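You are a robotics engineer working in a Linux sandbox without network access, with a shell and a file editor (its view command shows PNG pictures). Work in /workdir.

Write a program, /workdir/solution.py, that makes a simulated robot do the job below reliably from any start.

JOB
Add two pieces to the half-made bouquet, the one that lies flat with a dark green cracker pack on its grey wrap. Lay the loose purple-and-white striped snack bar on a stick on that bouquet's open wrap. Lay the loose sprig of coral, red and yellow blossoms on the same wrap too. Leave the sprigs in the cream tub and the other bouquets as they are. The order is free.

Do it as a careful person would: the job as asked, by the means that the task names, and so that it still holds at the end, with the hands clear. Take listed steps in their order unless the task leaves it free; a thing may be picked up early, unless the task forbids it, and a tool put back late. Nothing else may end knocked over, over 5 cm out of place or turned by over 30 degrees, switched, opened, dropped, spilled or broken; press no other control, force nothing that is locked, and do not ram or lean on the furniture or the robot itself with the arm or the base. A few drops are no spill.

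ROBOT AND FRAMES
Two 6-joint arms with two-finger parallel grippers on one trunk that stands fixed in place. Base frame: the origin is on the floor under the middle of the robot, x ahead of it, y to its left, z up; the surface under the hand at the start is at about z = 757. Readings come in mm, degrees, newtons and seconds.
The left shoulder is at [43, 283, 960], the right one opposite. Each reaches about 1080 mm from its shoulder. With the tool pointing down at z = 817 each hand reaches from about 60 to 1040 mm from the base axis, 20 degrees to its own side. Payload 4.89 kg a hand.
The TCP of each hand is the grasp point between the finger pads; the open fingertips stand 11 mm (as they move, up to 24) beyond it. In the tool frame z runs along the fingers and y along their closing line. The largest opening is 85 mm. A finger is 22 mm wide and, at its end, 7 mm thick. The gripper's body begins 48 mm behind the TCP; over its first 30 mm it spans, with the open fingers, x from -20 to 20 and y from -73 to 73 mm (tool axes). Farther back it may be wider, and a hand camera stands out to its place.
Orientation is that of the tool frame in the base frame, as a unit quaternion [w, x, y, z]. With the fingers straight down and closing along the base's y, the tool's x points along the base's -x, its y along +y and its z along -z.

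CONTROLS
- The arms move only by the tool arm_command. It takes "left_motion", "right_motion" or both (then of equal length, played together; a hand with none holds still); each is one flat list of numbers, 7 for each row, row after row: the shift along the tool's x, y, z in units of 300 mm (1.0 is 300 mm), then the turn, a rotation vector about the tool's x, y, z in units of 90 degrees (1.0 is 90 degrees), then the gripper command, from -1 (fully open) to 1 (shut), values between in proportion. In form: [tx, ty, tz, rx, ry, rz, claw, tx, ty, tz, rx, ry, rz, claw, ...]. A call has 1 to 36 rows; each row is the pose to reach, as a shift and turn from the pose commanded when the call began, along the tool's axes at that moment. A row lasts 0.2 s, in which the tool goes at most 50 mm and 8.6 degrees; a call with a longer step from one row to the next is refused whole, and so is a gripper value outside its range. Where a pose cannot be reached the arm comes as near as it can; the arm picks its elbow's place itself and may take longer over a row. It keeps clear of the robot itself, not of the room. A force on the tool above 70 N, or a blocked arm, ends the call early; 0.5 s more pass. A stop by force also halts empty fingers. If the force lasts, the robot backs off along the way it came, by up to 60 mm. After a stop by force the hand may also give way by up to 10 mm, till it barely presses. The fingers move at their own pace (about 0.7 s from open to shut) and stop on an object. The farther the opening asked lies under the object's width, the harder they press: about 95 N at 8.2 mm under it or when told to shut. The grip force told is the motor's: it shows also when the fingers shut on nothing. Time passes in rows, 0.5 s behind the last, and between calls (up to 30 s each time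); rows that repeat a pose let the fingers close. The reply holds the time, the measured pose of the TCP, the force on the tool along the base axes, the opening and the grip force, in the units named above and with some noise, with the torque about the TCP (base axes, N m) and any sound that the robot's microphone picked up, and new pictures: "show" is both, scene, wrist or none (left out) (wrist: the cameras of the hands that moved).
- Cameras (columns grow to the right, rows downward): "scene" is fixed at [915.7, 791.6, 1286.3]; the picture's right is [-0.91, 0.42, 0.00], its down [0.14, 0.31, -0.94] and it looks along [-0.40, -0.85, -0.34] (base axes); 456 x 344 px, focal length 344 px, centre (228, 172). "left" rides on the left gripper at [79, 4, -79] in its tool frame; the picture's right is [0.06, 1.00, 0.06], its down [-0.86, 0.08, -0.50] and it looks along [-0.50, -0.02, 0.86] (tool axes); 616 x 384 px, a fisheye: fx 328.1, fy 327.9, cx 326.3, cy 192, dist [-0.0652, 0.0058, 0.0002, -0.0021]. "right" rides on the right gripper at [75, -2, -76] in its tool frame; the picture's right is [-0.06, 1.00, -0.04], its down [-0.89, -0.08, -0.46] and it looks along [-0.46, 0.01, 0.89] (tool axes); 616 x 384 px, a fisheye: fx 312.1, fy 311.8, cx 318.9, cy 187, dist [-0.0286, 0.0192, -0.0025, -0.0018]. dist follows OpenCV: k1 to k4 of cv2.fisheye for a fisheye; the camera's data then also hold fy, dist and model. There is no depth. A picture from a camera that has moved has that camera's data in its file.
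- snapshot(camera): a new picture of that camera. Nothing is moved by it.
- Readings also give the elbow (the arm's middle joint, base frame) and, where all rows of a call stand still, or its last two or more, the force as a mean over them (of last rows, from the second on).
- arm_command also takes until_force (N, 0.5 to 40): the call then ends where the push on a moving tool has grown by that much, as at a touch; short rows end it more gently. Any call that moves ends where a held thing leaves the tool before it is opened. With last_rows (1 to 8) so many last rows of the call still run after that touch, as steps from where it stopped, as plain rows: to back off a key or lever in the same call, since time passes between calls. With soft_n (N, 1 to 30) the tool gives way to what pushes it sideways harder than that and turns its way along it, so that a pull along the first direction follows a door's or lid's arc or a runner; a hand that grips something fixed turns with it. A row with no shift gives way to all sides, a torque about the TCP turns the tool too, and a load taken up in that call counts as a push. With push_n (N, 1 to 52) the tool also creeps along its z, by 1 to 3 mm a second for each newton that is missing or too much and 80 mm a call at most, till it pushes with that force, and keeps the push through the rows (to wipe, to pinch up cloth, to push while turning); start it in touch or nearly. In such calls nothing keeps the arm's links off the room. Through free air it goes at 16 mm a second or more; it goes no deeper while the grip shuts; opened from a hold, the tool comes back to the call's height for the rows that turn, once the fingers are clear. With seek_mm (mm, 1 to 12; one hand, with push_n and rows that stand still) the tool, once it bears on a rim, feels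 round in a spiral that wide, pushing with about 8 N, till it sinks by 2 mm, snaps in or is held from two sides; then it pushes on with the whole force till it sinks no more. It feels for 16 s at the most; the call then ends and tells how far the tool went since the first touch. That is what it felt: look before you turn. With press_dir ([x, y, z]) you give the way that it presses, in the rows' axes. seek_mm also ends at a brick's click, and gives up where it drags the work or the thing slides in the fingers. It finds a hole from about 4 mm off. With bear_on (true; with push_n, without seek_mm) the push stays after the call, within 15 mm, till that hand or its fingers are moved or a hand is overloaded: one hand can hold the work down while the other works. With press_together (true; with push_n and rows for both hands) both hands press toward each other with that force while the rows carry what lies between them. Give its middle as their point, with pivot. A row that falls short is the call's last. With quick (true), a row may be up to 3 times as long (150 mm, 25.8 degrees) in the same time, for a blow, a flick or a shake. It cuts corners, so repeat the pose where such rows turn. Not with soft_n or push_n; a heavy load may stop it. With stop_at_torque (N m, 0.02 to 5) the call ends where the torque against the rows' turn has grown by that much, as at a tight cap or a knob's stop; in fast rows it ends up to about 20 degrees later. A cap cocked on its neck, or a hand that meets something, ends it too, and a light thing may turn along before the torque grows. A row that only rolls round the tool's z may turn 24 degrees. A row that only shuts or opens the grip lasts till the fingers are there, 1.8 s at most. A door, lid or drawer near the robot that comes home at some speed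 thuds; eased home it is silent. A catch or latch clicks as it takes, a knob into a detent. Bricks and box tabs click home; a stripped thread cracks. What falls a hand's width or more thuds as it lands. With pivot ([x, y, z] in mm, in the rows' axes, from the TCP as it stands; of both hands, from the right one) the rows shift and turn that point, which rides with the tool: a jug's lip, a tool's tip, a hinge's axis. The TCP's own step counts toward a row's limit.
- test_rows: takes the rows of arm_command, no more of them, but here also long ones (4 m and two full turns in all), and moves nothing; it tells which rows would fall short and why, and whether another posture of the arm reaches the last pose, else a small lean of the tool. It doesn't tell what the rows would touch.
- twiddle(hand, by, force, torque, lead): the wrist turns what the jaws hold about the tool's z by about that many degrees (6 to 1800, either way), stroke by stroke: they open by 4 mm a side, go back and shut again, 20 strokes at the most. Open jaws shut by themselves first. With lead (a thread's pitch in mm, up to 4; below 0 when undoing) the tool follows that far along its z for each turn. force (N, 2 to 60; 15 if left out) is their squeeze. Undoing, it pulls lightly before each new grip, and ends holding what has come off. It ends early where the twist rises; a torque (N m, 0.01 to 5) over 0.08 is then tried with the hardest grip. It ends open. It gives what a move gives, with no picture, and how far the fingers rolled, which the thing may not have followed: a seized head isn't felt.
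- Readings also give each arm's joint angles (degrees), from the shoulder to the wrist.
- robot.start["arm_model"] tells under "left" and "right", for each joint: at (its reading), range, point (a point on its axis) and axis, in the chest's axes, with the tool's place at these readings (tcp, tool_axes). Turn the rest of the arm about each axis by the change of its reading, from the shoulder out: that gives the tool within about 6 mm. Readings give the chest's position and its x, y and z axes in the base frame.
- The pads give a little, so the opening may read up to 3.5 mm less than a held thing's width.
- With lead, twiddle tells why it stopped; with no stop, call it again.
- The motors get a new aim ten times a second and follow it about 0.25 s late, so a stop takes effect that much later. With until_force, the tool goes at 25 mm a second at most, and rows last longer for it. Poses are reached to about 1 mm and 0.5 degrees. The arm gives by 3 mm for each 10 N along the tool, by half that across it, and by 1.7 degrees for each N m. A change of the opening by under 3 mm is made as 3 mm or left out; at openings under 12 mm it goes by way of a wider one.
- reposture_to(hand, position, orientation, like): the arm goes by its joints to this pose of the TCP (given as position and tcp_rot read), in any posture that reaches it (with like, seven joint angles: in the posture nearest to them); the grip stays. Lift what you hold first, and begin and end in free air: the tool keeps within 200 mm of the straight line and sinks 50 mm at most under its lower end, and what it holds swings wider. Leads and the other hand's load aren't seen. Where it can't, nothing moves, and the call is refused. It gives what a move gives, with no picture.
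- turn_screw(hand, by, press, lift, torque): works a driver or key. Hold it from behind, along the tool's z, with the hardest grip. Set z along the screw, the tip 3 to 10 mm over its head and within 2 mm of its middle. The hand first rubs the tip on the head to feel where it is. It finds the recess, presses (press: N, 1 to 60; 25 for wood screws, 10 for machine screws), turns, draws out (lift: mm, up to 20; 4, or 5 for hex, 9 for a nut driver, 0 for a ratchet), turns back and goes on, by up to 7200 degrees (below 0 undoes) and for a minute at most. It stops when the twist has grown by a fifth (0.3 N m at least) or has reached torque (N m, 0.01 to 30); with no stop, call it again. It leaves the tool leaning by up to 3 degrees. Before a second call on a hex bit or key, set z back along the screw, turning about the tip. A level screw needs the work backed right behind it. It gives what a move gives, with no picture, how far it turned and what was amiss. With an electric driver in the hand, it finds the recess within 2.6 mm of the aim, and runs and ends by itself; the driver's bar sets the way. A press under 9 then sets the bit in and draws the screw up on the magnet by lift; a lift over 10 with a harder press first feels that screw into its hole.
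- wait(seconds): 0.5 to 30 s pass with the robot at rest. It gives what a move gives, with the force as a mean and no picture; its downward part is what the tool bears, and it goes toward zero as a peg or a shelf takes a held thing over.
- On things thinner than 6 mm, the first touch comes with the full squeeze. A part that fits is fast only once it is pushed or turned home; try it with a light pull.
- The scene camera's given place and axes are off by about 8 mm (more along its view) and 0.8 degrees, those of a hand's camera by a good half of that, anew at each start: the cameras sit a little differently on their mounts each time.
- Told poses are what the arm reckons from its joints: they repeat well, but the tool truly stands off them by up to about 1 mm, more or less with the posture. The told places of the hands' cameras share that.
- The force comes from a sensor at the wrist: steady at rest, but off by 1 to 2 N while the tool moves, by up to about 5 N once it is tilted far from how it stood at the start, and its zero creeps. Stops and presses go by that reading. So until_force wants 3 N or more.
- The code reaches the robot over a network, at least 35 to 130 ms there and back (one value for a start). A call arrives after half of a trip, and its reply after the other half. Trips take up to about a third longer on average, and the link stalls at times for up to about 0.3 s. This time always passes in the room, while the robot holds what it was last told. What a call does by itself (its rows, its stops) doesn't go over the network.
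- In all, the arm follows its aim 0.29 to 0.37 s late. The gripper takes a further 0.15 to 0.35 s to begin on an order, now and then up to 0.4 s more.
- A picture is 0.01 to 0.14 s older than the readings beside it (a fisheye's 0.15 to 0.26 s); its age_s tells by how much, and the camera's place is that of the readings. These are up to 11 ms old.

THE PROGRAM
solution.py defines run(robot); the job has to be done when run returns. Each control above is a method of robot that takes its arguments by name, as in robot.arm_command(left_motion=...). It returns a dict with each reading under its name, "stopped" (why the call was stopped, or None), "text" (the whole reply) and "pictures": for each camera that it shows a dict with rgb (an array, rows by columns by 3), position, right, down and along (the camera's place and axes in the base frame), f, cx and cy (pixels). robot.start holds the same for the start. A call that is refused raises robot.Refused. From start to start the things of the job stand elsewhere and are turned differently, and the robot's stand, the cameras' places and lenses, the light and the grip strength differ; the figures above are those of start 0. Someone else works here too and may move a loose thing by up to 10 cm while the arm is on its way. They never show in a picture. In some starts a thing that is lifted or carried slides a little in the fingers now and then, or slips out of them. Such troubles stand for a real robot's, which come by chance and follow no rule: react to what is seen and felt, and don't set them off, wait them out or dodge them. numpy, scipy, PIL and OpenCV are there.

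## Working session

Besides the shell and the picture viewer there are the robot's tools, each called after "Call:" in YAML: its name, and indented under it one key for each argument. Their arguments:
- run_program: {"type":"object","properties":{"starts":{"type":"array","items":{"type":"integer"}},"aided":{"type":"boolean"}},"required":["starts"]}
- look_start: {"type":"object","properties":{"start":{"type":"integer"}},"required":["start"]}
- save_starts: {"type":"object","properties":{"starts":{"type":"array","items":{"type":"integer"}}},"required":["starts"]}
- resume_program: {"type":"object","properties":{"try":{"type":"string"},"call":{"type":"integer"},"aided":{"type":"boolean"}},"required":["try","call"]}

Start 0 reads:
clock: 0.0
left_position: [664.3, 211.3, 1047.9]
left_tcp_rot: [0.0, 0.0, 1.0, 0.0]
left_wrist_force: [0.0, 0.0, 0.0]
left_moment: [0.0, 0.0, 0.0]
left_finger_gap: 85.1
left_finger_force: 0.0
left_joint angles: [6.9, 19.2, 0.0, 81.3, 100.5, 90.0, 6.9]
left_elbow: [198.0, 395.9, 1360.9]
right_position: [576.1, -452.0, 1089.6]
right_tcp_rot: [0.0, 0.001, 1.0, 0.0]
right_wrist_force: [0.0, 0.0, 0.0]
right_moment: [0.0, 0.0, 0.0]
right_finger_gap: 85.1
right_finger_force: 0.0
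right_joint angles: [-18.5, 1.6, 0.0, 96.2, 97.8, 90.0, -18.5]
right_elbow: [73.0, -417.0, 1385.0]
chest position: [0.2, -0.1, 959.8]
chest axes: [[1.0, -0.0004, 0.0], [0.0004, 1.0, 0.0], [0.0, 0.0, 1.0]]
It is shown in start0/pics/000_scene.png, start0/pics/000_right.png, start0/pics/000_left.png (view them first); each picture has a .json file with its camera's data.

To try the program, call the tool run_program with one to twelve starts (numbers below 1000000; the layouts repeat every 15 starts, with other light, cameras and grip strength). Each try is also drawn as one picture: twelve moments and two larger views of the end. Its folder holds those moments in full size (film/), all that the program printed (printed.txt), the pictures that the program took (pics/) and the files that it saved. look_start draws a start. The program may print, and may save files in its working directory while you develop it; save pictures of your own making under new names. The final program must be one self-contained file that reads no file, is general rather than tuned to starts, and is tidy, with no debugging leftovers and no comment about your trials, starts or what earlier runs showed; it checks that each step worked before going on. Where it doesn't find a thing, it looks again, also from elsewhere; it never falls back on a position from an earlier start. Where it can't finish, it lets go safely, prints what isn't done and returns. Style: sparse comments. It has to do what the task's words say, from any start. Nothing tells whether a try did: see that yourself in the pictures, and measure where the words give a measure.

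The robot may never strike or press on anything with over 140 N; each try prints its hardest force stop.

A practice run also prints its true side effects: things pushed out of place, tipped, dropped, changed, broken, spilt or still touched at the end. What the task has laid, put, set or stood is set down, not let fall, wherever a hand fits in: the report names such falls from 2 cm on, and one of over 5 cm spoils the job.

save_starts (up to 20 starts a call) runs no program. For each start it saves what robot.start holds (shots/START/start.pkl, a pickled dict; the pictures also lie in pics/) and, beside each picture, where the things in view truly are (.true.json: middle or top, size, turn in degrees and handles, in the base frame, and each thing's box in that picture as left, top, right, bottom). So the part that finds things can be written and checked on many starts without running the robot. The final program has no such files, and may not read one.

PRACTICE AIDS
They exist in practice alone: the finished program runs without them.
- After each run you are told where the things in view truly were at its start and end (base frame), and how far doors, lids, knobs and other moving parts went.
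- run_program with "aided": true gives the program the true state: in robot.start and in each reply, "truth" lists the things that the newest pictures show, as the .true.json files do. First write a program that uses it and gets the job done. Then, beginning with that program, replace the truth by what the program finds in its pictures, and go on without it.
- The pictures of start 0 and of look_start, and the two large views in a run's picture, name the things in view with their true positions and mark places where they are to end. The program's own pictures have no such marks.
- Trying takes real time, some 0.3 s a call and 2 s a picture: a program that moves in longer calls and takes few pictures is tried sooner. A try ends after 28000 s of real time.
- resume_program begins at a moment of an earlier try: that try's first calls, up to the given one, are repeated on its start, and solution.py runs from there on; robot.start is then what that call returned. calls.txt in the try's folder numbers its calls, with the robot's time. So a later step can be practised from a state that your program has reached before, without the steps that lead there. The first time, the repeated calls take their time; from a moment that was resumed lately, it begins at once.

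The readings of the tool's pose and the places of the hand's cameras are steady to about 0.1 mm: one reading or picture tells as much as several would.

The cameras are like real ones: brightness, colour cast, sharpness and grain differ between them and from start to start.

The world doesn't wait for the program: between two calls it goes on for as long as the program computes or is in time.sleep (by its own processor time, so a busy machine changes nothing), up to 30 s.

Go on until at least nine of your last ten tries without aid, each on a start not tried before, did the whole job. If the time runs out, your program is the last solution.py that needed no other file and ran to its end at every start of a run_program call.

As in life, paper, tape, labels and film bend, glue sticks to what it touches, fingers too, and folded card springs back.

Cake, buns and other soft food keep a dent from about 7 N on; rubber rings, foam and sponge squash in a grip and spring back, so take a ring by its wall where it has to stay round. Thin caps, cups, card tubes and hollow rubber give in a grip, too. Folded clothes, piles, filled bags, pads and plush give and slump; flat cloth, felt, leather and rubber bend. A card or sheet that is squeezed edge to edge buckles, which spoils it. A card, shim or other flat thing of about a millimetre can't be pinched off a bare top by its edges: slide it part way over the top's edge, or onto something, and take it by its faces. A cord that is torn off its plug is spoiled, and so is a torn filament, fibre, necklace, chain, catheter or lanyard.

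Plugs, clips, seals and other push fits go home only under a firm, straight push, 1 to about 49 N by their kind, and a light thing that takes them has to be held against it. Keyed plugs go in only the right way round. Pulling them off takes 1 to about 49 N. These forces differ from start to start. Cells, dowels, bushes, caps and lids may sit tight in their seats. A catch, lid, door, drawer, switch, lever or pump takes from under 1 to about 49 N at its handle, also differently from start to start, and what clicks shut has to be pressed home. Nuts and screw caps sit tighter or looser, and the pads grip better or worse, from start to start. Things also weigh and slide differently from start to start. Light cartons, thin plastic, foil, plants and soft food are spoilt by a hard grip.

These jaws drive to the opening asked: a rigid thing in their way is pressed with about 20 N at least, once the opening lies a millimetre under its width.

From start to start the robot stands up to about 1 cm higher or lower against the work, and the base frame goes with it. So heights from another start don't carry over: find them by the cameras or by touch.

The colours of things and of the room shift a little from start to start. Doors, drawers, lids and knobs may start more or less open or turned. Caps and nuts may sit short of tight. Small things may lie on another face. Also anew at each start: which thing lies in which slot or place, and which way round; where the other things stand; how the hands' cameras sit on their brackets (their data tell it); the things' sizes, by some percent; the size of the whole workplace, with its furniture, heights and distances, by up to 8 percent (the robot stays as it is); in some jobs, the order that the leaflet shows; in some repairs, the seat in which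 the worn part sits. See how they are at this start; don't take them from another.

```bash
cd /workdir; ls -laR . | head -50; cat start0/pics/*.json; nproc; free -g; python3 -V; pip list 2>/dev/null
```

```text
.:
total 16
drwxr-xr-x  4 agent agent 4096 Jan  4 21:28 .
drwxr-xr-x 22 root  root  4096 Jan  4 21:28 ..
drwxr-xr-x  2 agent agent 4096 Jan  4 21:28 pics
drwxr-xr-x  3 agent agent 4096 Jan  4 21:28 start0

./pics:
total 8
drwxr-xr-x 2 agent agent 4096 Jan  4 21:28 .
drwxr-xr-x 4 agent agent 4096 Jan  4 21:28 ..

./start0:
total 12
drwxr-xr-x 3 agent agent 4096 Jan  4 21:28 .
drwxr-xr-x 4 agent agent 4096 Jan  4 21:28 ..
drwxr-xr-x 2 agent agent 4096 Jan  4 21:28 pics

./start0/pics:
total 1016
drwxr-xr-x 2 agent agent   4096 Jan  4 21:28 .
drwxr-xr-x 3 agent agent   4096 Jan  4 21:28 ..
-rw-r--r-- 1 agent agent    273 Jan  1  1970 000_left.json
-rw-r--r-- 1 agent agent 365139 Jan  1  1970 000_left.png
-rw-r--r-- 1 agent agent    272 Jan  1  1970 000_right.json
-rw-r--r-- 1 agent agent 393905 Jan  1  1970 000_right.png
-rw-r--r-- 1 agent agent    193 Jan  1  1970 000_scene.json
-rw-r--r-- 1 agent agent 250347 Jan  1  1970 000_scene.png
{"position": [584.0, 214.3, 1127.0], "right": [-0.0537, 0.997, -0.0544], "down": [0.863, 0.0737, 0.4997], "along": [0.5022, -0.0201, -0.8645], "f": 328.1, "cx": 326.3, "cy": 192.0, "fy": 327.9, "dist": [-0.0652, 0.0058, 0.0002, -0.0021], "model": "fisheye", "age_s": 0.258}{"position": [501.2, -453.7, 1165.2], "right": [0.068, 0.9968, 0.0422], "down": [0.8864, -0.0797, 0.456], "along": [0.4579, 0.0065, -0.889], "f": 312.1, "cx": 318.9, "cy": 187.0, "fy": 311.8, "dist": [-0.0286, 0.0192, -0.0025, -0.0018], "model": "fisheye", "age_s": 0.254}{"position": [915.7, 791.6, 1286.3], "right": [-0.9052, 0.425, 0.0], "down": [0.1441, 0.307, -0.9407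], "along": [-0.3998, -0.8516, -0.3392], "f": 344.3, "cx": 228.0, "cy": 172.0, "age_s": 0.09}2
               total        used        free      shared  buff/cache   available
Mem:               3           0           3           0           0           3
Swap:              0           0           0
Python 3.13.15
```

View /workdir/start0/pics/000_scene.png

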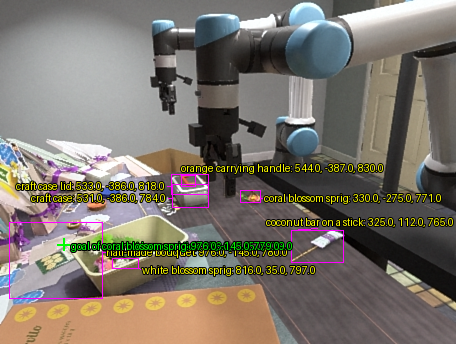

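View /workdir/start0/pics/000_right.png

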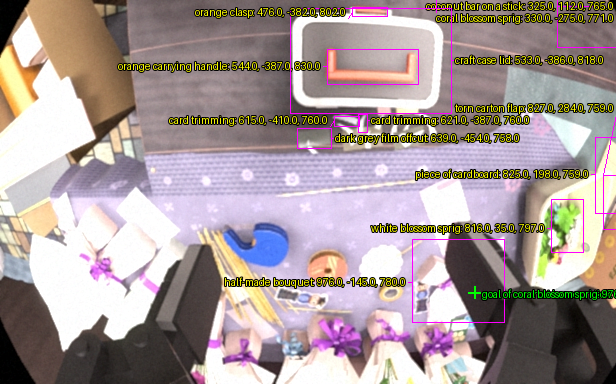

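View /workdir/start0/pics/000_left.png

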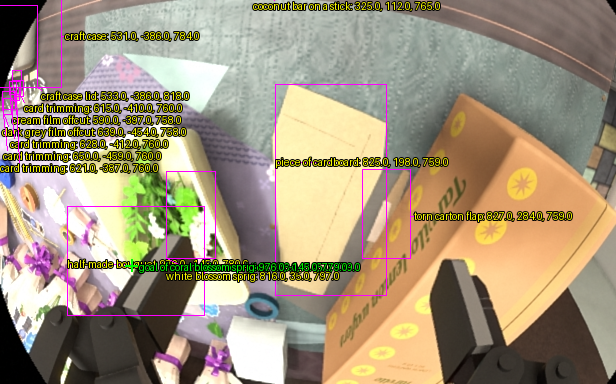

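Call:
save_starts:
  starts: [0,1,2,3,4,5,6,7,8,9,10,11,12,13,14]

```text
shots/0: start.pkl, pics/000_scene.true.json, pics/000_right.true.json, pics/000_left.true.json
shots/1: start.pkl, pics/000_scene.true.json, pics/000_right.true.json, pics/000_left.true.json
shots/2: start.pkl, pics/000_scene.true.json, pics/000_right.true.json, pics/000_left.true.json
shots/3: start.pkl, pics/000_scene.true.json, pics/000_right.true.json, pics/000_left.true.json
shots/4: start.pkl, pics/000_scene.true.json, pics/000_right.true.json, pics/000_left.true.json
shots/5: start.pkl, pics/000_scene.true.json, pics/000_right.true.json, pics/000_left.true.json
shots/6: start.pkl, pics/000_scene.true.json, pics/000_right.true.json, pics/000_left.true.json
shots/7: start.pkl, pics/000_scene.true.json, pics/000_right.true.json, pics/000_left.true.json
shots/8: start.pkl, pics/000_scene.true.json, pics/000_right.true.json, pics/000_left.true.json
shots/9: start.pkl, pics/000_scene.true.json, pics/000_right.true.json, pics/000_left.true.json
shots/10: start.pkl, pics/000_scene.true.json, pics/000_right.true.json, pics/000_left.true.json
shots/11: start.pkl, pics/000_scene.true.json, pics/000_right.true.json, pics/000_left.true.json
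shots/12: start.pkl, pics/000_scene.true.json, pics/000_right.true.json, pics/000_left.true.json
shots/13: start.pkl, pics/000_scene.true.json, pics/000_right.true.json, pics/000_left.true.json
shots/14: start.pkl, pics/000_scene.true.json, pics/000_right.true.json, pics/000_left.true.json
```

```bash
cd /workdir; ls shots/0/pics; cat shots/0/pics/000_scene.true.json; echo; cat shots/0/pics/000_right.true.json; echo; python3 -c "
import pickle
d=pickle.load(open('shots/0/start.pkl','rb'))
for k,v in d.items():
    if k!='pictures': print(k,':',v)
for k,v in d['pictures'].items():
    print(k,{a:(b if a!='rgb' else b.shape) for a,b in v.items()})
import cv2,scipy,numpy;print(cv2.__version__,scipy.__version__,numpy.__version__)
"; python3 -c "help('modules')" 2>/dev/null | head -90; which gcc g++ cc clang; lscpu | head -40
```

```text
000_left.json
000_left.png
000_left.true.json
000_right.json
000_right.png
000_right.true.json
000_scene.json
000_scene.png
000_scene.true.json
{"time_s": 0.0, "things": [{"name": "coconut bar on a stick", "centre": [325.0, 112.0, 765.0], "size": [40.0, 219.0, 16.0], "yaw": 105.0, "tilt": 0, "foot_top_z": [757.0, 773.0], "box": [291, 230, 343, 262]}, {"name": "half-made bouquet", "centre": [976.0, -145.0, 780.0], "size": [244.0, 46.0, 338.0], "yaw": -32.0, "tilt": 92, "foot_top_z": [756.0, 805.0], "box": [9, 222, 102, 298]}, {"name": "coral blossom sprig", "centre": [330.0, -275.0, 771.0], "size": [112.0, 75.0, 29.0], "yaw": -107.0, "tilt": 13, "foot_top_z": [744.0, 798.0], "box": [240, 190, 260, 202]}, {"name": "orange carrying handle", "centre": [544.0, -387.0, 830.0], "moves": "turns", "axis": [-0.07, -1.0, 0.0], "pivot": [525.0, -385.0, 830.0], "now": -0.0, "shut_open": [0.0, 95.0], "box": [181, 175, 195, 186]}, {"name": "craft case lid",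 "centre": [533.0, -386.0, 818.0], "moves": "turns", "axis": [0.07, 1.0, 0.0], "pivot": [586.0, -390.0, 811.0], "now": -0.0, "shut_open": [0.0, 112.0], "box": [171, 174, 208, 194]}, {"name": "orange clasp", "centre": [476.0, -382.0, 802.0], "moves": "turns", "axis": [0.07, 1.0, 0.0], "pivot": [476.0, -382.0, 817.0], "now": -0.0, "shut_open": [0.0, 80.0]}, {"name": "piece of cardboard", "centre": [825.0, 198.0, 759.0], "size": [135.0, 324.0, 3.0], "yaw": -94.0, "tilt": 0, "foot_top_z": [757.0, 760.0]}, {"name": "craft case", "centre": [531.0, -386.0, 784.0], "size": [166.0, 106.0, 54.0], "yaw": -94.0, "tilt": 0, "foot_top_z": [757.0, 811.0], "box": [172, 184, 208, 207]}, {"name": "card trimming", "centre": [615.0, -410.0, 760.0], "size": [35.0, 10.0, 5.0], "yaw": 75.0, "tilt": 4, "foot_top_z": [756.0, 763.0]}, {"name": "cream film offcut", "centre": [590.0, -397.0, 758.0], "corners": [[594.0, -414.0, 760.0], [596.0, -381.0, 757.0], [587.0, -380.0, 758.0], [585.0, -413.0, 759.0]], "top_z": 760.0, "own_corners": [[596.0, -381.0, 757.0], [594.0, -414.0, 760.0], [585.0, -413.0, 759.0], [587.0, -380.0, 758.0]], "lies_open": 1.0}, {"name": "dark grey film offcut", "centre": [639.0, -454.0, 758.0], "corners": [[652.0, -475.0, 759.0], [649.0, -432.0, 758.0], [626.0, -433.0, 757.0], [629.0, -476.0, 757.0]], "top_z": 759.0, "own_corners": [[626.0, -433.0, 757.0], [629.0, -476.0, 757.0], [652.0, -475.0, 759.0], [649.0, -432.0, 758.0]], "lies_open": 1.0}, {"name": "card trimming", "centre": [628.0, -412.0, 760.0], "size": [25.0, 6.0, 5.0], "yaw": 53.0, "tilt": 8, "foot_top_z": [755.0, 764.0]}, {"name": "card trimming", "centre": [650.0, -459.0, 760.0], "size": [25.0, 9.0, 5.0], "yaw": 19.0, "tilt": 11, "foot_top_z": [755.0, 765.0]}, {"name": "card trimming", "centre": [621.0, -387.0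, 760.0], "size": [27.0, 8.0, 5.0], "yaw": -19.0, "tilt": 8, "foot_top_z": [755.0, 764.0]}, {"name": "white blossom sprig", "centre": [816.0, 35.0, 797.0], "size": [115.0, 73.0, 34.0], "yaw": 49.0, "tilt": 23, "foot_top_z": [754.0, 839.0], "box": [112, 258, 138, 268]}, {"name": "torn carton flap", "centre": [827.0, 284.0, 759.0], "size": [51.0, 143.0, 3.0], "yaw": -87.0, "tilt": 0, "foot_top_z": [757.0, 761.0]}]}
{"time_s": 0.0, "things": [{"name": "coconut bar on a stick", "centre": [325.0, 112.0, 765.0], "size": [40.0, 219.0, 16.0], "yaw": 105.0, "tilt": 0, "foot_top_z": [757.0, 773.0], "box": [557, -101, 648, 47]}, {"name": "half-made bouquet", "centre": [976.0, -145.0, 780.0], "size": [244.0, 46.0, 338.0], "yaw": -32.0, "tilt": 92, "foot_top_z": [756.0, 805.0], "box": [412, 239, 504, 322]}, {"name": "coral blossom sprig", "centre": [330.0, -275.0, 771.0], "size": [112.0, 75.0, 29.0], "yaw": -107.0, "tilt": 13, "foot_top_z": [744.0, 798.0], "box": [381, -110, 485, -47]}, {"name": "orange carrying handle", "centre": [544.0, -387.0, 830.0], "moves": "turns", "axis": [-0.07, -1.0, 0.0], "pivot": [525.0, -385.0, 830.0], "now": -0.0, "shut_open": [0.0, 95.0], "box": [327, 49, 418, 84]}, {"name": "craft case lid", "centre": [533.0, -386.0, 818.0], "moves": "turns", "axis": [0.07, 1.0, 0.0], "pivot": [586.0, -390.0, 811.0], "now": -0.0, "shut_open": [0.0, 112.0], "box": [290, 8, 451, 113]}, {"name": "orange clasp", "centre": [476.0, -382.0, 802.0], "moves": "turns", "axis": [0.07, 1.0, 0.0], "pivot": [476.0, -382.0, 817.0], "now": -0.0, "shut_open": [0.0, 80.0], "box": [352, 7, 387, 16]}, {"name": "piece of cardboard", "centre": [825.0, 198.0, 759.0], "size": [135.0, 324.0, 3.0], "yaw": -94.0, "tilt": 0, "foot_top_z": [757.0, 760.0], "box": [595, 137, 629, 213]}, {"name": "craft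 case", "centre": [531.0, -386.0, 784.0], "size": [166.0, 106.0, 54.0], "yaw": -94.0, "tilt": 0, "foot_top_z": [757.0, 811.0]}, {"name": "card trimming", "centre": [615.0, -410.0, 760.0], "size": [35.0, 10.0, 5.0], "yaw": 75.0, "tilt": 4, "foot_top_z": [756.0, 763.0], "box": [334, 116, 359, 126]}, {"name": "cream film offcut", "centre": [590.0, -397.0, 758.0], "corners": [[594.0, -414.0, 760.0], [596.0, -381.0, 757.0], [587.0, -380.0, 758.0], [585.0, -413.0, 759.0]], "top_z": 760.0, "own_corners": [[596.0, -381.0, 757.0], [594.0, -414.0, 760.0], [585.0, -413.0, 759.0], [587.0, -380.0, 758.0]], "lies_open": 1.0}, {"name": "dark grey film offcut", "centre": [639.0, -454.0, 758.0], "corners": [[652.0, -475.0, 759.0], [649.0, -432.0, 758.0], [626.0, -433.0, 757.0], [629.0, -476.0, 757.0]], "top_z": 759.0, "own_corners": [[626.0, -433.0, 757.0], [629.0, -476.0, 757.0], [652.0, -475.0, 759.0], [649.0, -432.0, 758.0]], "lies_open": 1.0, "box": [297, 128, 331, 148]}, {"name": "card trimming", "centre": [628.0, -412.0, 760.0], "size": [25.0, 6.0, 5.0], "yaw": 53.0, "tilt": 8, "foot_top_z": [755.0, 764.0]}, {"name": "card trimming", "centre": [650.0, -459.0, 760.0], "size": [25.0, 9.0, 5.0], "yaw": 19.0, "tilt": 11, "foot_top_z": [755.0, 765.0]}, {"name": "card trimming", "centre": [621.0, -387.0, 760.0], "size": [27.0, 8.0, 5.0], "yaw": -19.0, "tilt": 8, "foot_top_z": [755.0, 764.0], "box": [358, 114, 367, 132]}, {"name": "white blossom sprig", "centre": [816.0, 35.0, 797.0], "size": [115.0, 73.0, 34.0], "yaw": 49.0, "tilt": 23, "foot_top_z": [754.0, 839.0], "box": [551, 199, 583, 252]}, {"name": "torn carton flap", "centre": [827.0, 284.0, 759.0], "size": [51.0, 143.0, 3.0], "yaw": -87.0, "tilt": 0, "foot_top_z": [757.0, 761.0], "box": [603, 175, 629, 229]}]}
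stopped : None
text : clock: 0.0
left_position: [664.3, 211.3, 1047.9]
left_tcp_rot: [0.0, 0.0, 1.0, 0.0]
left_wrist_force: [0.0, 0.0, 0.0]
left_moment: [0.0, 0.0, 0.0]
left_finger_gap: 85.1
left_finger_force: 0.0
left_joint angles: [6.9, 19.2, 0.0, 81.3, 100.5, 90.0, 6.9]
left_elbow: [198.0, 395.9, 1360.9]
right_position: [576.1, -452.0, 1089.6]
right_tcp_rot: [0.0, 0.001, 1.0, 0.0]
right_wrist_force: [0.0, 0.0, 0.0]
right_moment: [0.0, 0.0, 0.0]
right_finger_gap: 85.1
right_finger_force: 0.0
right_joint angles: [-18.5, 1.6, 0.0, 96.2, 97.8, 90.0, -18.5]
right_elbow: [73.0, -417.0, 1385.0]
chest position: [0.2, -0.1, 959.8]
chest axes: [[1.0, -0.0004, 0.0], [0.0004, 1.0, 0.0], [0.0, 0.0, 1.0]]
clock : 0.0
left_position : [664.3, 211.3, 1047.9]
left_tcp_rot : [0.0, 0.0, 1.0, 0.0]
left_wrist_force : [0.0, 0.0, 0.0]
left_moment : [0.0, 0.0, 0.0]
left_finger_gap : 85.1
left_finger_force : 0.0
left_joint angles : [6.9, 19.2, 0.0, 81.3, 100.5, 90.0, 6.9]
left_elbow : [198.0, 395.9, 1360.9]
right_position : [576.1, -452.0, 1089.6]
right_tcp_rot : [0.0, 0.001, 1.0, 0.0]
right_wrist_force : [0.0, 0.0, 0.0]
right_moment : [0.0, 0.0, 0.0]
right_finger_gap : 85.1
right_finger_force : 0.0
right_joint angles : [-18.5, 1.6, 0.0, 96.2, 97.8, 90.0, -18.5]
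right_elbow : [73.0, -417.0, 1385.0]
chest position : [0.2, -0.1, 959.8]
chest axes : [[1.0, -0.0004, 0.0], [0.0004, 1.0, 0.0], [0.0, 0.0, 1.0]]
arm_model : {'left': {'at': [6.92, 19.18, 0.0, 81.33, 100.48, 90.02, 6.92], 'range': [[-170.0, 170.0], [-95.0, 112.0], [0.0, 0.0], [2.0, 164.0], [-66.0, 273.0], [-170.0, 170.0], [-175.0, 175.0]], 'point': [[60.0, 420.0, 0.0], [43.4, 283.0, 0.0], [43.4, 283.0, 0.0], [197.8, 396.2, 401.4], [580.4, 349.7, 329.9], [565.1, 223.7, 329.9], [664.3, 211.7, 229.9]], 'axis': [[0.0, 0.0, -1.0], [0.1206, 0.9927, 0.0], [0.0, 0.0, 0.0], [0.1206, 0.9927, 0.0], [-0.1206, -0.9927, 0.0], [0.9927, -0.1206, -0.0004], [0.0003, -0.0004, 1.0]], 'slides': [False, False, False, False, False, False, False], 'tcp': [664.3, 211.7, 87.9], 'tool_axes': [[-1.0, 0.0001, 0.0003], [0.0001, 1.0, 0.0004], [-0.0003, 0.0004, -1.0]]}, 'right': {'at': [-18.51, 1.56, 0.0, 96.24, 97.78, 90.03, -18.48], 'range': [[-170.0, 170.0], [-95.0, 112.0], [0.0, 0.0], [2.0, 164.0], [-66.0, 273.0], [-170.0, 170.0], [-175.0, 175.0]], 'point': [[60.0, -420.0, 0.0], [103.8, -289.1, 0.0], [103.8, -289.1, 0.0], [73.2, -417.0, 424.8], [441.5, -540.3, 371.7], [481.8, -419.9, 371.7], [576.6, -451.7, 271.6]], 'axis': [[0.0, 0.0, 1.0], [0.3175, 0.9483, 0.0], [0.0, 0.0, 0.0], [0.3175, 0.9483, 0.0], [-0.3175, -0.9483, 0.0], [-0.9483, 0.3175, 0.0004], [-0.0005, -0.0004, -1.0]], 'slides': [False, False, False, False, False, False, False], 'tcp': [576.5, -451.7, 129.6], 'tool_axes': [[-1.0, 0.0005, 0.0005], [0.0005, 1.0, -0.0004], [-0.0005, -0.0004, -1.0]]}}
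scene {'position': array([ 915.7,  791.6, 1286.3]), 'right': array([-0.9052,  0.425 ,  0.    ]), 'down': array([ 0.1441,  0.307 , -0.9407]), 'along': array([-0.3998, -0.8516, -0.3392]), 'f': 344.3, 'cx': 228.0, 'cy': 172.0, 'age_s': 0.09, 'rgb': (344, 456, 3)}
right {'position': array([ 501.2, -453.7, 1165.2]), 'right': array([0.068 , 0.9968, 0.0422]), 'down': array([ 0.8864, -0.0797,  0.456 ]), 'along': array([ 0.4579,  0.0065, -0.889 ]), 'f': 312.1, 'cx': 318.9, 'cy': 187.0, 'fy': 311.8, 'dist': array([-0.0286,  0.0192, -0.0025, -0.0018]), 'model': 'fisheye', 'age_s': 0.254, 'rgb': (384, 616, 3)}
left {'position': array([ 584. ,  214.3, 1127. ]), 'right': array([-0.0537,  0.997 , -0.0544]), 'down': array([0.863 , 0.0737, 0.4997]), 'along': array([ 0.5022, -0.0201, -0.8645]), 'f': 328.1, 'cx': 326.3, 'cy': 192.0, 'fy': 327.9, 'dist': array([-0.0652,  0.0058,  0.0002, -0.0021]), 'model': 'fisheye', 'age_s': 0.258, 'rgb': (384, 616, 3)}
4.12.0 1.16.1 2.3.5

Please wait a moment while I gather a list of all available modules...

OpenGL              _stat               fcntl               readline
PIL                 _statistics         filecmp             reprlib
__future__          _string             fileinput           resource
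__hello__           _strptime           fnmatch             rlcompleter
__phello__          _struct             fractions           robot_link
_abc                _suggestions        fsspec              runpy
_aix_support        _symtable           ftplib              sched
_android_support    _sysconfig          functools           scipy
_apple_support      _sysconfigdata__linux_x86_64-linux-gnu gc                  secrets
_ast                _testbuffer         genericpath         select
_asyncio            _testcapi           getopt              selectors
_bisect             _testclinic         getpass             shelve
_blake2             _testclinic_limited gettext             shlex
_bz2                _testexternalinspection glfw                shutil
_codecs             _testimportmultiple glob                signal
_codecs_cn          _testinternalcapi   graphlib            site
_codecs_hk          _testlimitedcapi    grp                 smtplib
_codecs_iso2022     _testmultiphase     gzip                socket
_codecs_jp          _testsinglephase    hashlib             socketserver
_codecs_kr          _thread             heapq               sqlite3
_codecs_tw          _threading_local    hmac                sre_compile
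_collections        _tokenize           html                sre_constants
_collections_abc    _tracemalloc        http                sre_parse
_colorize           _typing             idlelib             ssl
_compat_pickle      _uuid               imaplib             stat
_compression        _warnings           importlib           statistics
_contextvars        _weakref            importlib_resources string
_csv                _weakrefset         inspect             stringprep
_ctypes             _xxtestfuzz         io                  struct
_ctypes_test        _zoneinfo           ipaddress           subprocess
_curses             abc                 itertools           symtable
_curses_panel       absl                json                sys
_datetime           antigravity         keyword             sysconfig
_dbm                argparse            linecache           syslog
_decimal            array               locale              tabnanny
_elementtree        ast                 logging             tarfile
_functools          asyncio             lzma                tempfile
_gdbm               atexit              mailbox             termios
_hashlib            base64              marshal             test
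_heapq              bdb                 math                textwrap
_imp                binascii            mimetypes           this
_interpchannels     bisect              mmap                threading
_interpqueues       builtins            modulefinder        time
_interpreters       bz2                 mujoco              timeit
_io                 cProfile            multiprocessing     tkinter
_ios_support        calendar            netrc               token
_json               cmath               ntpath              tokenize
_locale             cmd                 nturl2path          tomllib
_lsprof             code                numbers             trace
_lzma               codecs              numpy               traceback
_markupbase         codeop              opcode              tracemalloc
_md5                collections         operator            tty
_multibytecodec     colorsys            optparse            turtle
_multiprocessing    compileall          os                  turtledemo
_opcode             concurrent          pathlib             types
_opcode_metadata    configparser        pdb                 typing
_operator           contextlib          pickle              typing_extensions
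_osx_support        contextvars         pickletools         unicodedata
_pickle             copy                pkgutil             unittest
_posixshmem         copyreg             platform            urllib
_posixsubprocess    csv                 plistlib            uuid
_py_abc             ctypes              poplib              venv
_pydatetime         curses              posix               warnings
_pydecimal          cv2                 posixpath           wave
_pyio               dataclasses         pprint              weakref
_pylong             datetime            profile             webbrowser
_pyrepl             dbm                 pstats              wsgiref
_queue              decimal             pty                 xml
_random             difflib             pwd                 xmlrpc
_sha1               dis                 py_compile          xxlimited
_sha2               doctest             pyclbr              xxlimited_35
_sha3               email               pydoc               xxsubtype
_signal             encodings           pydoc_data          zipapp
_sitebuiltins       ensurepip           pyexpat             zipfile
_socket             enum                queue               zipimport
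_sqlite3            errno               quopri              zipp
_sre                etils               random              zlib
_ssl                faulthandler        re                  zoneinfo

Enter any module name to get more help.  Or, type "modules spam" to search
for modules whose name or summary contain the string "spam".
which: no gcc in (/usr/local/sbin:/usr/local/bin:/usr/sbin:/usr/bin:/sbin:/bin)
which: no g++ in (/usr/local/sbin:/usr/local/bin:/usr/sbin:/usr/bin:/sbin:/bin)
which: no cc in (/usr/local/sbin:/usr/local/bin:/usr/sbin:/usr/bin:/sbin:/bin)
which: no clang in (/usr/local/sbin:/usr/local/bin:/usr/sbin:/usr/bin:/sbin:/bin)
bash: lscpu: command not found
```

```bash
cd /workdir; cat > summ.py <<'E'
import json,pickle,sys
for s in map(int,sys.argv[1:]):
    d=pickle.load(open(f'shots/{s}/start.pkl','rb'))
    T={}
    for c in ['scene','right','left']:
        for t in json.load(open(f'shots/{s}/pics/000_{c}.true.json'))['things']:
            T.setdefault(t['name'],t)
    print('==',s,d['left_position'],d['right_position'],d['left_tcp_rot'],d['right_tcp_rot'],d['pictures']['scene']['position'],d['pictures']['scene']['along'])
    for n,t in T.items():
        if any(k in n for k in['coconut','bouquet','coral']) or n=='craft case':
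            print('   ',n,t['centre'],t.get('size'),t.get('yaw'),t.get('tilt'),t.get('foot_top_z'))
    print('    others:',[(n,t['centre'][:2]) for n,t in T.items() if not any(k in n for k in['coconut','bouquet','coral','craft case','orange c'])])
E
python3 summ.py $(seq 0 14)
python3 -c "
import cv2,numpy as np
ims=[cv2.imread(f'shots/{s}/pics/000_scene.png') for s in range(15)]
print([i.shape for i in ims])
ims.append(ims[0]*0)
cv2.imwrite('m_scene.png',np.vstack([np.hstack(ims[i*4:i*4+4]) for i in range(4)]))
"
```

```text
== 0 [664.3, 211.3, 1047.9] [576.1, -452.0, 1089.6] [0.0, 0.0, 1.0, 0.0] [0.0, 0.001, 1.0, 0.0] [ 915.7  791.6 1286.3] [-0.3998 -0.8516 -0.3392]
    coconut bar on a stick [325.0, 112.0, 765.0] [40.0, 219.0, 16.0] 105.0 0 [757.0, 773.0]
    half-made bouquet [976.0, -145.0, 780.0] [244.0, 46.0, 338.0] -32.0 92 [756.0, 805.0]
    coral blossom sprig [330.0, -275.0, 771.0] [112.0, 75.0, 29.0] -107.0 13 [744.0, 798.0]
    craft case [531.0, -386.0, 784.0] [166.0, 106.0, 54.0] -94.0 0 [757.0, 811.0]
    others: [('piece of cardboard', [825.0, 198.0]), ('card trimming', [615.0, -410.0]), ('cream film offcut', [590.0, -397.0]), ('dark grey film offcut', [639.0, -454.0]), ('white blossom sprig', [816.0, 35.0]), ('torn carton flap', [827.0, 284.0])]
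== 1 [589.2, 207.9, 948.3] [615.1, -431.3, 913.7] [0.0, 0.0, 1.0, 0.0] [-0.002, 0.0, 1.0, 0.0] [ 383.4  768.  1133.3] [ 0.1101 -0.9315 -0.3467]
    coconut bar on a stick [309.0, -82.0, 667.0] [35.0, 192.0, 14.0] 178.0 0 [660.0, 674.0]
    half-made bouquet [912.0, -34.0, 681.0] [215.0, 40.0, 297.0] -23.0 92 [659.0, 702.0]
    coral blossom sprig [483.0, -112.0, 673.0] [99.0, 66.0, 26.0] -134.0 13 [649.0, 697.0]
    craft case [498.0, -290.0, 684.0] [145.0, 93.0, 47.0] -88.0 0 [660.0, 708.0]
    others: [('dark grey film offcut', [661.0, -349.0]), ('card trimming', [635.0, -314.0]), ('cream film offcut', [621.0, -304.0]), ('grey film offcut', [657.0, -289.0]), ('pink film offcut', [620.0, -268.0])]
== 2 [526.1, 194.2, 1014.0] [621.2, -249.2, 1040.4] [0.0, 0.0, 1.0, 0.0] [0.0, 0.001, 1.0, 0.001] [ 1371.5 -1426.1  1607.8] [-0.4526  0.8043 -0.385 ]
    coconut bar on a stick [468.0, 219.0, 779.0] [40.0, 223.0, 16.0] -162.0 0 [771.0, 787.0]
    half-made bouquet [1024.0, -15.0, 795.0] [249.0, 47.0, 344.0] -30.0 92 [770.0, 820.0]
    coral blossom sprig [343.0, -107.0, 786.0] [115.0, 76.0, 30.0] -73.0 13 [758.0, 813.0]
    craft case [543.0, -264.0, 798.0] [163.0, 104.0, 53.0] -57.0 0 [771.0, 824.0]
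    others: [('pink film offcut', [656.0, -244.0]), ('card trimming', [670.0, -248.0]), ('cream film offcut', [655.0, -283.0]), ('beige film offcut', [653.0, -210.0])]
== 3 [537.5, 157.6, 1055.4] [602.4, -392.0, 1089.2] [0.0, 0.0, 1.0, 0.0] [0.0, 0.001, 1.0, 0.0] [  973.6 -1011.3  1181.7] [-0.3608  0.8958 -0.2593]
    coconut bar on a stick [482.0, 132.0, 774.0] [40.0, 219.0, 16.0] -20.0 0 [766.0, 781.0]
    half-made bouquet [998.0, -201.0, 789.0] [245.0, 46.0, 339.0] -30.0 92 [764.0, 814.0]
    coral blossom sprig [347.0, -196.0, 780.0] [113.0, 75.0, 29.0] 104.0 13 [753.0, 807.0]
    craft case [497.0, -457.0, 792.0] [164.0, 104.0, 53.0] -57.0 0 [766.0, 819.0]
    others: [('beige film offcut', [636.0, -397.0]), ('card trimming', [649.0, -371.0]), ('pink film offcut', [639.0, -431.0]), ('green film offcut', [679.0, -392.0])]
== 4 [713.7, 321.2, 913.4] [691.8, -257.6, 913.1] [0.0, -0.001, 1.0, 0.0] [0.0, 0.0, 1.0, 0.0] [ 208.6 -814.6 1174.7] [ 0.3113  0.8875 -0.3397]
    coconut bar on a stick [357.0, 245.0, 684.0] [35.0, 196.0, 14.0] 92.0 0 [677.0, 691.0]
    half-made bouquet [890.0, 10.0, 697.0] [219.0, 41.0, 303.0] -26.0 92 [675.0, 719.0]
    coral blossom sprig [436.0, 32.0, 690.0] [101.0, 67.0, 26.0] -109.0 13 [665.0, 714.0]
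    others: [('sealed wafer carton', [750.0, 447.0]), ('bamboo skewer', [708.0, -261.0]), ('piece of cardboard', [733.0, 304.0]), ('torn carton flap', [694.0, 378.0]), ('card trimming', [631.0, -302.0]), ('dark grey film offcut', [617.0, -306.0]), ('grey film offcut', [618.0, -238.0])]
== 5 [607.6, 503.5, 942.5] [550.5, -107.4, 971.0] [0.0, 0.0, 1.0, 0.0] [-0.001, 0.001, 1.0, 0.0] [ 111.9 -664.5 1248.3] [ 0.367   0.8316 -0.4168]
    coconut bar on a stick [392.0, 332.0, 699.0] [36.0, 198.0, 14.0] 122.0 0 [692.0, 706.0]
    half-made bouquet [893.0, 64.0, 713.0] [221.0, 42.0, 306.0] -21.0 92 [691.0, 735.0]
    coral blossom sprig [296.0, 118.0, 705.0] [102.0, 68.0, 27.0] -131.0 13 [680.0, 729.0]
    others: [('sealed wafer carton', [687.0, 509.0]), ('torn carton flap', [662.0, 412.0]), ('card trimming', [602.0, -133.0]), ('beige film offcut', [594.0, -158.0]), ('green film offcut', [632.0, -148.0]), ('pink film offcut', [601.0, -187.0])]
== 6 [655.5, 274.2, 995.5] [523.7, -200.8, 1049.0] [0.0, 0.0, 1.0, 0.0] [0.0, 0.0, 1.0, 0.0] [1105.5  829.5 1338.2] [-0.4831 -0.7755 -0.4064]
    coconut bar on a stick [441.0, 191.0, 774.0] [40.0, 223.0, 16.0] 43.0 0 [766.0, 782.0]
    half-made bouquet [1007.0, -56.0, 789.0] [250.0, 47.0, 345.0] -31.0 92 [764.0, 814.0]
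    coral blossom sprig [508.0, 2.0, 780.0] [115.0, 76.0, 30.0] -180.0 13 [752.0, 808.0]
    craft case [527.0, -309.0, 792.0] [164.0, 104.0, 53.0] -100.0 0 [766.0, 819.0]
    others: [('torn carton flap', [800.0, 380.0]), ('piece of cardboard', [861.0, 294.0]), ('white blossom sprig', [841.0, 126.0]), ('beige film offcut', [632.0, -244.0]), ('card trimming', [645.0, -218.0]), ('pink film offcut', [634.0, -278.0])]
== 7 [490.9, 343.5, 1073.2] [543.7, -136.6, 1039.5] [0.0, 0.0, 1.0, 0.0] [0.0, 0.0, 1.0, 0.0] [1170.1 -725.  1099.8] [-0.5486  0.8093 -0.21  ]
    coconut bar on a stick [356.0, 330.0, 758.0] [39.0, 217.0, 15.0] 155.0 0 [750.0, 766.0]
    half-made bouquet [996.0, 8.0, 773.0] [243.0, 46.0, 336.0] -24.0 92 [749.0, 798.0]
    coral blossom sprig [382.0, 54.0, 765.0] [112.0, 74.0, 29.0] 37.0 13 [738.0, 791.0]
    craft case [533.0, -298.0, 777.0] [161.0, 102.0, 52.0] -35.0 0 [751.0, 803.0]
    others: [('beige film offcut', [658.0, -222.0]), ('card trimming', [686.0, -182.0]), ('pink film offcut', [664.0, -255.0]), ('green film offcut', [699.0, -213.0]), ('cream film offcut', [666.0, -295.0])]
== 8 [734.2, 321.2, 945.9] [688.3, -197.7, 939.5] [-0.001, 0.0, 1.0, 0.0] [0.0, 0.001, 1.0, 0.0] [ 341.7 -836.9 1211.4] [ 0.1779  0.9034 -0.3902]
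    coconut bar on a stick [369.0, 329.0, 671.0] [35.0, 195.0, 14.0] -59.0 0 [664.0, 678.0]
    half-made bouquet [901.0, -117.0, 684.0] [218.0, 41.0, 301.0] -34.0 92 [662.0, 706.0]
    coral blossom sprig [325.0, 153.0, 677.0] [100.0, 67.0, 26.0] 60.0 13 [652.0, 701.0]
    others: [('sealed wafer carton', [840.0, 355.0]), ('pink play banknote', [739.0, -192.0]), ('lobed leaf sprig', [773.0, -31.0]), ('torn carton flap', [759.0, 272.0]), ('card trimming', [597.0, -235.0]), ('green film offcut', [606.0, -263.0]), ('beige film offcut', [566.0, -266.0]), ('piece of cardboard', [788.0, 194.0])]
== 9 [654.5, 380.8, 1015.0] [579.5, -269.4, 1025.9] [0.0, 0.0, 1.0, 0.0] [0.0, 0.001, 1.0, -0.001] [ 942.6 -890.3 1102. ] [-0.3164  0.9338 -0.1672]
    coconut bar on a stick [515.0, 134.0, 778.0] [40.0, 222.0, 16.0] -158.0 0 [770.0, 785.0]
    half-made bouquet [1050.0, 67.0, 793.0] [248.0, 47.0, 344.0] -22.0 92 [768.0, 818.0]
    coral blossom sprig [400.0, -62.0, 784.0] [114.0, 76.0, 30.0] 159.0 13 [757.0, 812.0]
    craft case [598.0, -210.0, 796.0] [164.0, 105.0, 53.0] -106.0 0 [770.0, 823.0]
    others: [('torn carton flap', [772.0, 472.0]), ('cream film offcut', [724.0, -251.0]), ('pink film offcut', [719.0, -211.0]), ('card trimming', [737.0, -264.0]), ('beige film offcut', [712.0, -178.0]), ('piece of cardboard', [850.0, 388.0])]
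== 10 [623.1, 167.1, 1004.5] [629.3, -294.0, 984.1] [0.001, 0.0, 1.0, 0.0] [-0.001, 0.0, 1.0, -0.001] [1007.5  803.6 1312.7] [-0.452  -0.8095 -0.3747]
    coconut bar on a stick [309.0, 91.0, 765.0] [40.0, 221.0, 16.0] 75.0 0 [757.0, 773.0]
    half-made bouquet [972.0, -142.0, 781.0] [247.0, 46.0, 341.0] -31.0 92 [756.0, 805.0]
    coral blossom sprig [314.0, -90.0, 772.0] [114.0, 75.0, 30.0] -169.0 13 [744.0, 799.0]
    others: [('card trimming', [636.0, -295.0]), ('green film offcut', [645.0, -328.0]), ('beige film offcut', [603.0, -332.0]), ('pink film offcut', [605.0, -366.0])]
== 11 [636.0, 347.0, 936.4] [699.8, -315.5, 924.6] [0.0, 0.0, 1.0, 0.0] [0.0, 0.001, 1.0, 0.0] [ 1174.3 -1162.1  1107. ] [-0.4559  0.8701 -0.1874]
    coconut bar on a stick [423.0, 152.0, 699.0] [37.0, 202.0, 14.0] 14.0 0 [692.0, 707.0]
    half-made bouquet [948.0, -34.0, 713.0] [225.0, 42.0, 312.0] -28.0 92 [691.0, 736.0]
    coral blossom sprig [287.0, 41.0, 705.0] [104.0, 69.0, 27.0] 75.0 13 [680.0, 730.0]
    others: [('bamboo skewer', [735.0, -320.0]), ('dark grey film offcut', [660.0, -356.0]), ('card trimming', [673.0, -348.0]), ('grey film offcut', [662.0, -282.0]), ('cream film offcut', [621.0, -293.0])]
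== 12 [556.4, 365.4, 938.6] [719.5, -217.8, 937.8] [0.001, 0.0, 1.0, 0.0] [0.0, 0.0, 1.0, 0.0] [ 604.  1061.  1125.7] [-0.1403 -0.9254 -0.3519]
    coconut bar on a stick [393.0, 409.0, 686.0] [36.0, 196.0, 14.0] 157.0 0 [679.0, 693.0]
    half-made bouquet [867.0, 55.0, 700.0] [220.0, 41.0, 304.0] -24.0 92 [678.0, 722.0]
    coral blossom sprig [365.0, -52.0, 692.0] [101.0, 67.0, 26.0] -49.0 13 [668.0, 717.0]
    others: [('bamboo skewer', [690.0, -226.0]), ('orange ribbon spool', [801.0, -232.0]), ('sealed wafer carton', [665.0, 512.0]), ('blue tape dispenser', [770.0, -336.0]), ('dark grey film offcut', [610.0, -268.0]), ('torn carton flap', [654.0, 409.0]), ('card trimming', [603.0, -197.0]), ('grey film offcut', [604.0, -204.0]), ('greeting topper on a stick', [798.0, -139.0])]
== 13 [710.9, 336.6, 1007.0] [617.2, -173.4, 1037.7] [0.0, 0.0, 1.0, 0.0] [0.0, 0.001, 1.0, 0.0] [  74.6 -672.5 1143.9] [ 0.5317  0.8072 -0.2563]
    coconut bar on a stick [424.0, 184.0, 738.0] [39.0, 214.0, 15.0] -135.0 0 [730.0, 745.0]
    half-made bouquet [976.0, -68.0, 753.0] [239.0, 45.0, 330.0] -31.0 92 [729.0, 777.0]
    coral blossom sprig [606.0, 217.0, 744.0] [110.0, 73.0, 29.0] -92.0 13 [718.0, 771.0]
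    others: [('sealed wafer carton', [852.0, 433.0]), ('torn carton flap', [777.0, 349.0]), ('piece of cardboard', [819.0, 267.0]), ('card trimming', [630.0, -224.0]), ('beige film offcut', [618.0, -249.0]), ('green film offcut', [659.0, -245.0]), ('pink film offcut', [620.0, -281.0])]
== 14 [663.4, 223.9, 952.0] [577.3, -329.2, 995.1] [0.0, 0.0, 1.0, 0.0] [0.0, 0.0, 1.0, 0.0] [ 340.3 -976.6 1018.6] [ 0.1728  0.9586 -0.2262]
    coconut bar on a stick [302.0, 240.0, 679.0] [35.0, 196.0, 14.0] -96.0 0 [672.0, 686.0]
    half-made bouquet [847.0, -138.0, 692.0] [219.0, 41.0, 302.0] -33.0 92 [670.0, 714.0]
    coral blossom sprig [316.0, -260.0, 684.0] [101.0, 67.0, 26.0] -33.0 13 [660.0, 709.0]
    others: [('sealed wafer carton', [794.0, 348.0]), ('torn carton flap', [678.0, 246.0]), ('piece of cardboard', [730.0, 173.0]), ('white blossom sprig', [707.0, 25.0]), ('card trimming', [547.0, -343.0]), ('grey film offcut', [547.0, -349.0])]
[(344, 456, 3), (344, 456, 3), (344, 456, 3), (344, 456, 3), (344, 456, 3), (344, 456, 3), (344, 456, 3), (344, 456, 3), (344, 456, 3), (344, 456, 3), (344, 456, 3), (344, 456, 3), (344, 456, 3), (344, 456, 3), (344, 456, 3)]
```

View /workdir/m_scene.png

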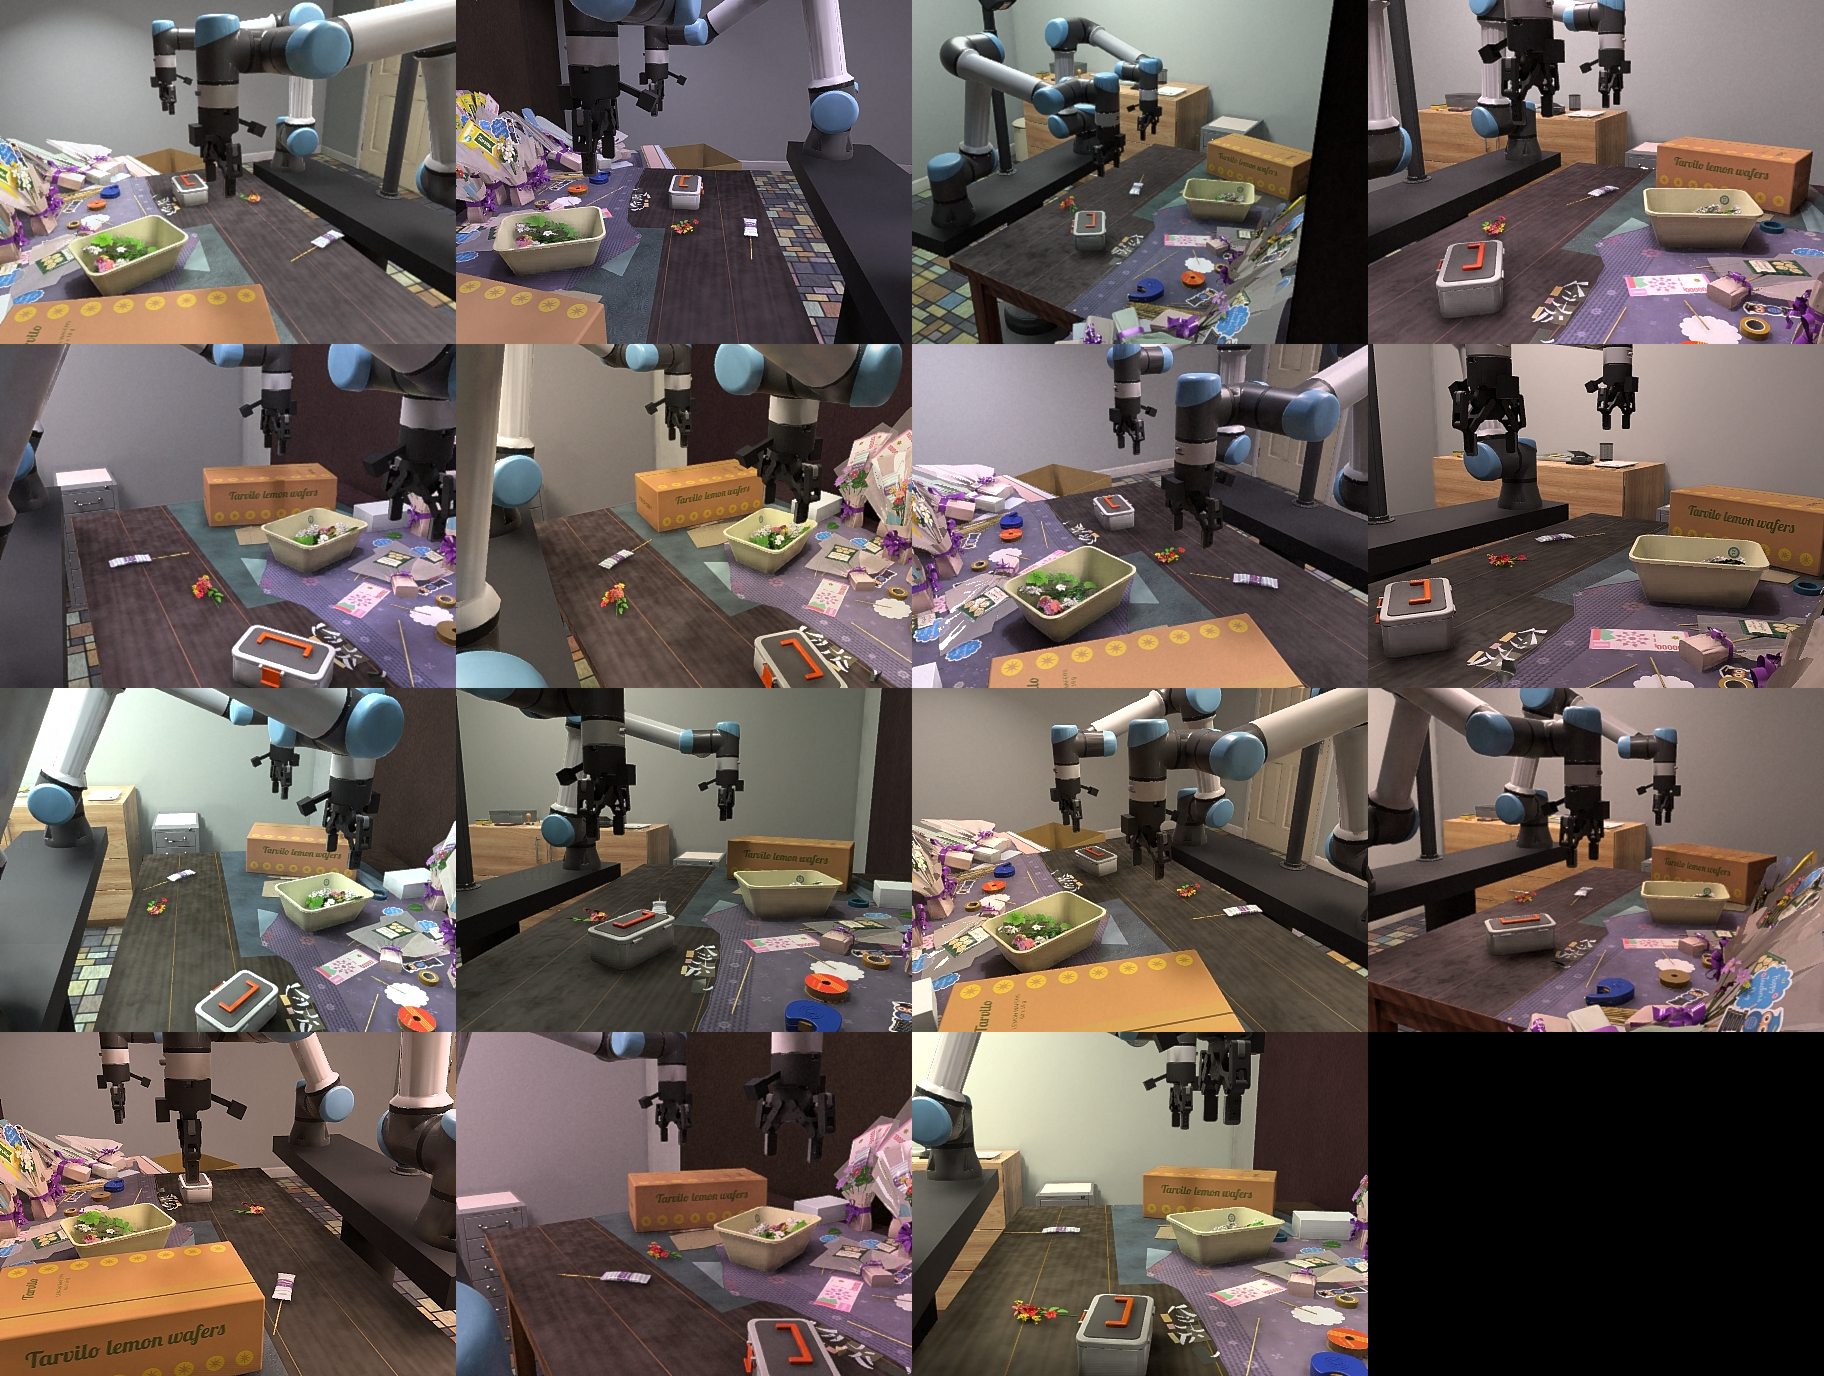

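Call:
look_start:
  start: 8

```text
clock: 0.0
left_position: [734.2, 321.2, 945.9]
left_tcp_rot: [-0.001, 0.0, 1.0, 0.0]
left_wrist_force: [0.0, 0.0, 0.0]
left_moment: [0.0, 0.0, 0.0]
left_finger_gap: 85.3
left_finger_force: 0.0
left_joint angles: [-3.0, 28.7, 0.0, 83.0, 111.6, 90.0, -3.1]
left_elbow: [264.0, 424.0, 1333.1]
right_position: [688.3, -197.7, 939.5]
right_tcp_rot: [0.0, 0.001, 1.0, 0.0]
right_wrist_force: [0.0, 0.0, 0.0]
right_moment: [0.0, 0.0, 0.0]
right_finger_gap: 85.3
right_finger_force: 0.0
right_joint angles: [7.9, 27.1, 0.0, 86.4, 113.5, 90.0, 7.9]
right_elbow: [250.9, -386.2, 1338.1]
chest position: [0.2, -0.0, 960.1]
chest axes: [[1.0, -0.0003, 0.0], [0.0003, 1.0, 0.0], [0.0, 0.0, 1.0]]
pictures: runs/002_start8/pics/000_scene.png, runs/002_start8/pics/000_right.png, runs/002_start8/pics/000_left.png
```

```bash
cd /workdir; python3 -c "
import cv2,numpy as np
ims=[cv2.imread(f'shots/{s}/pics/000_right.png') for s in [2,4,6,7,8,9,12,13,14]]
cv2.imwrite('m_right.png',np.vstack([np.hstack(ims[i*3:i*3+3]) for i in range(3)]))
"
```

```text
(no output)
```

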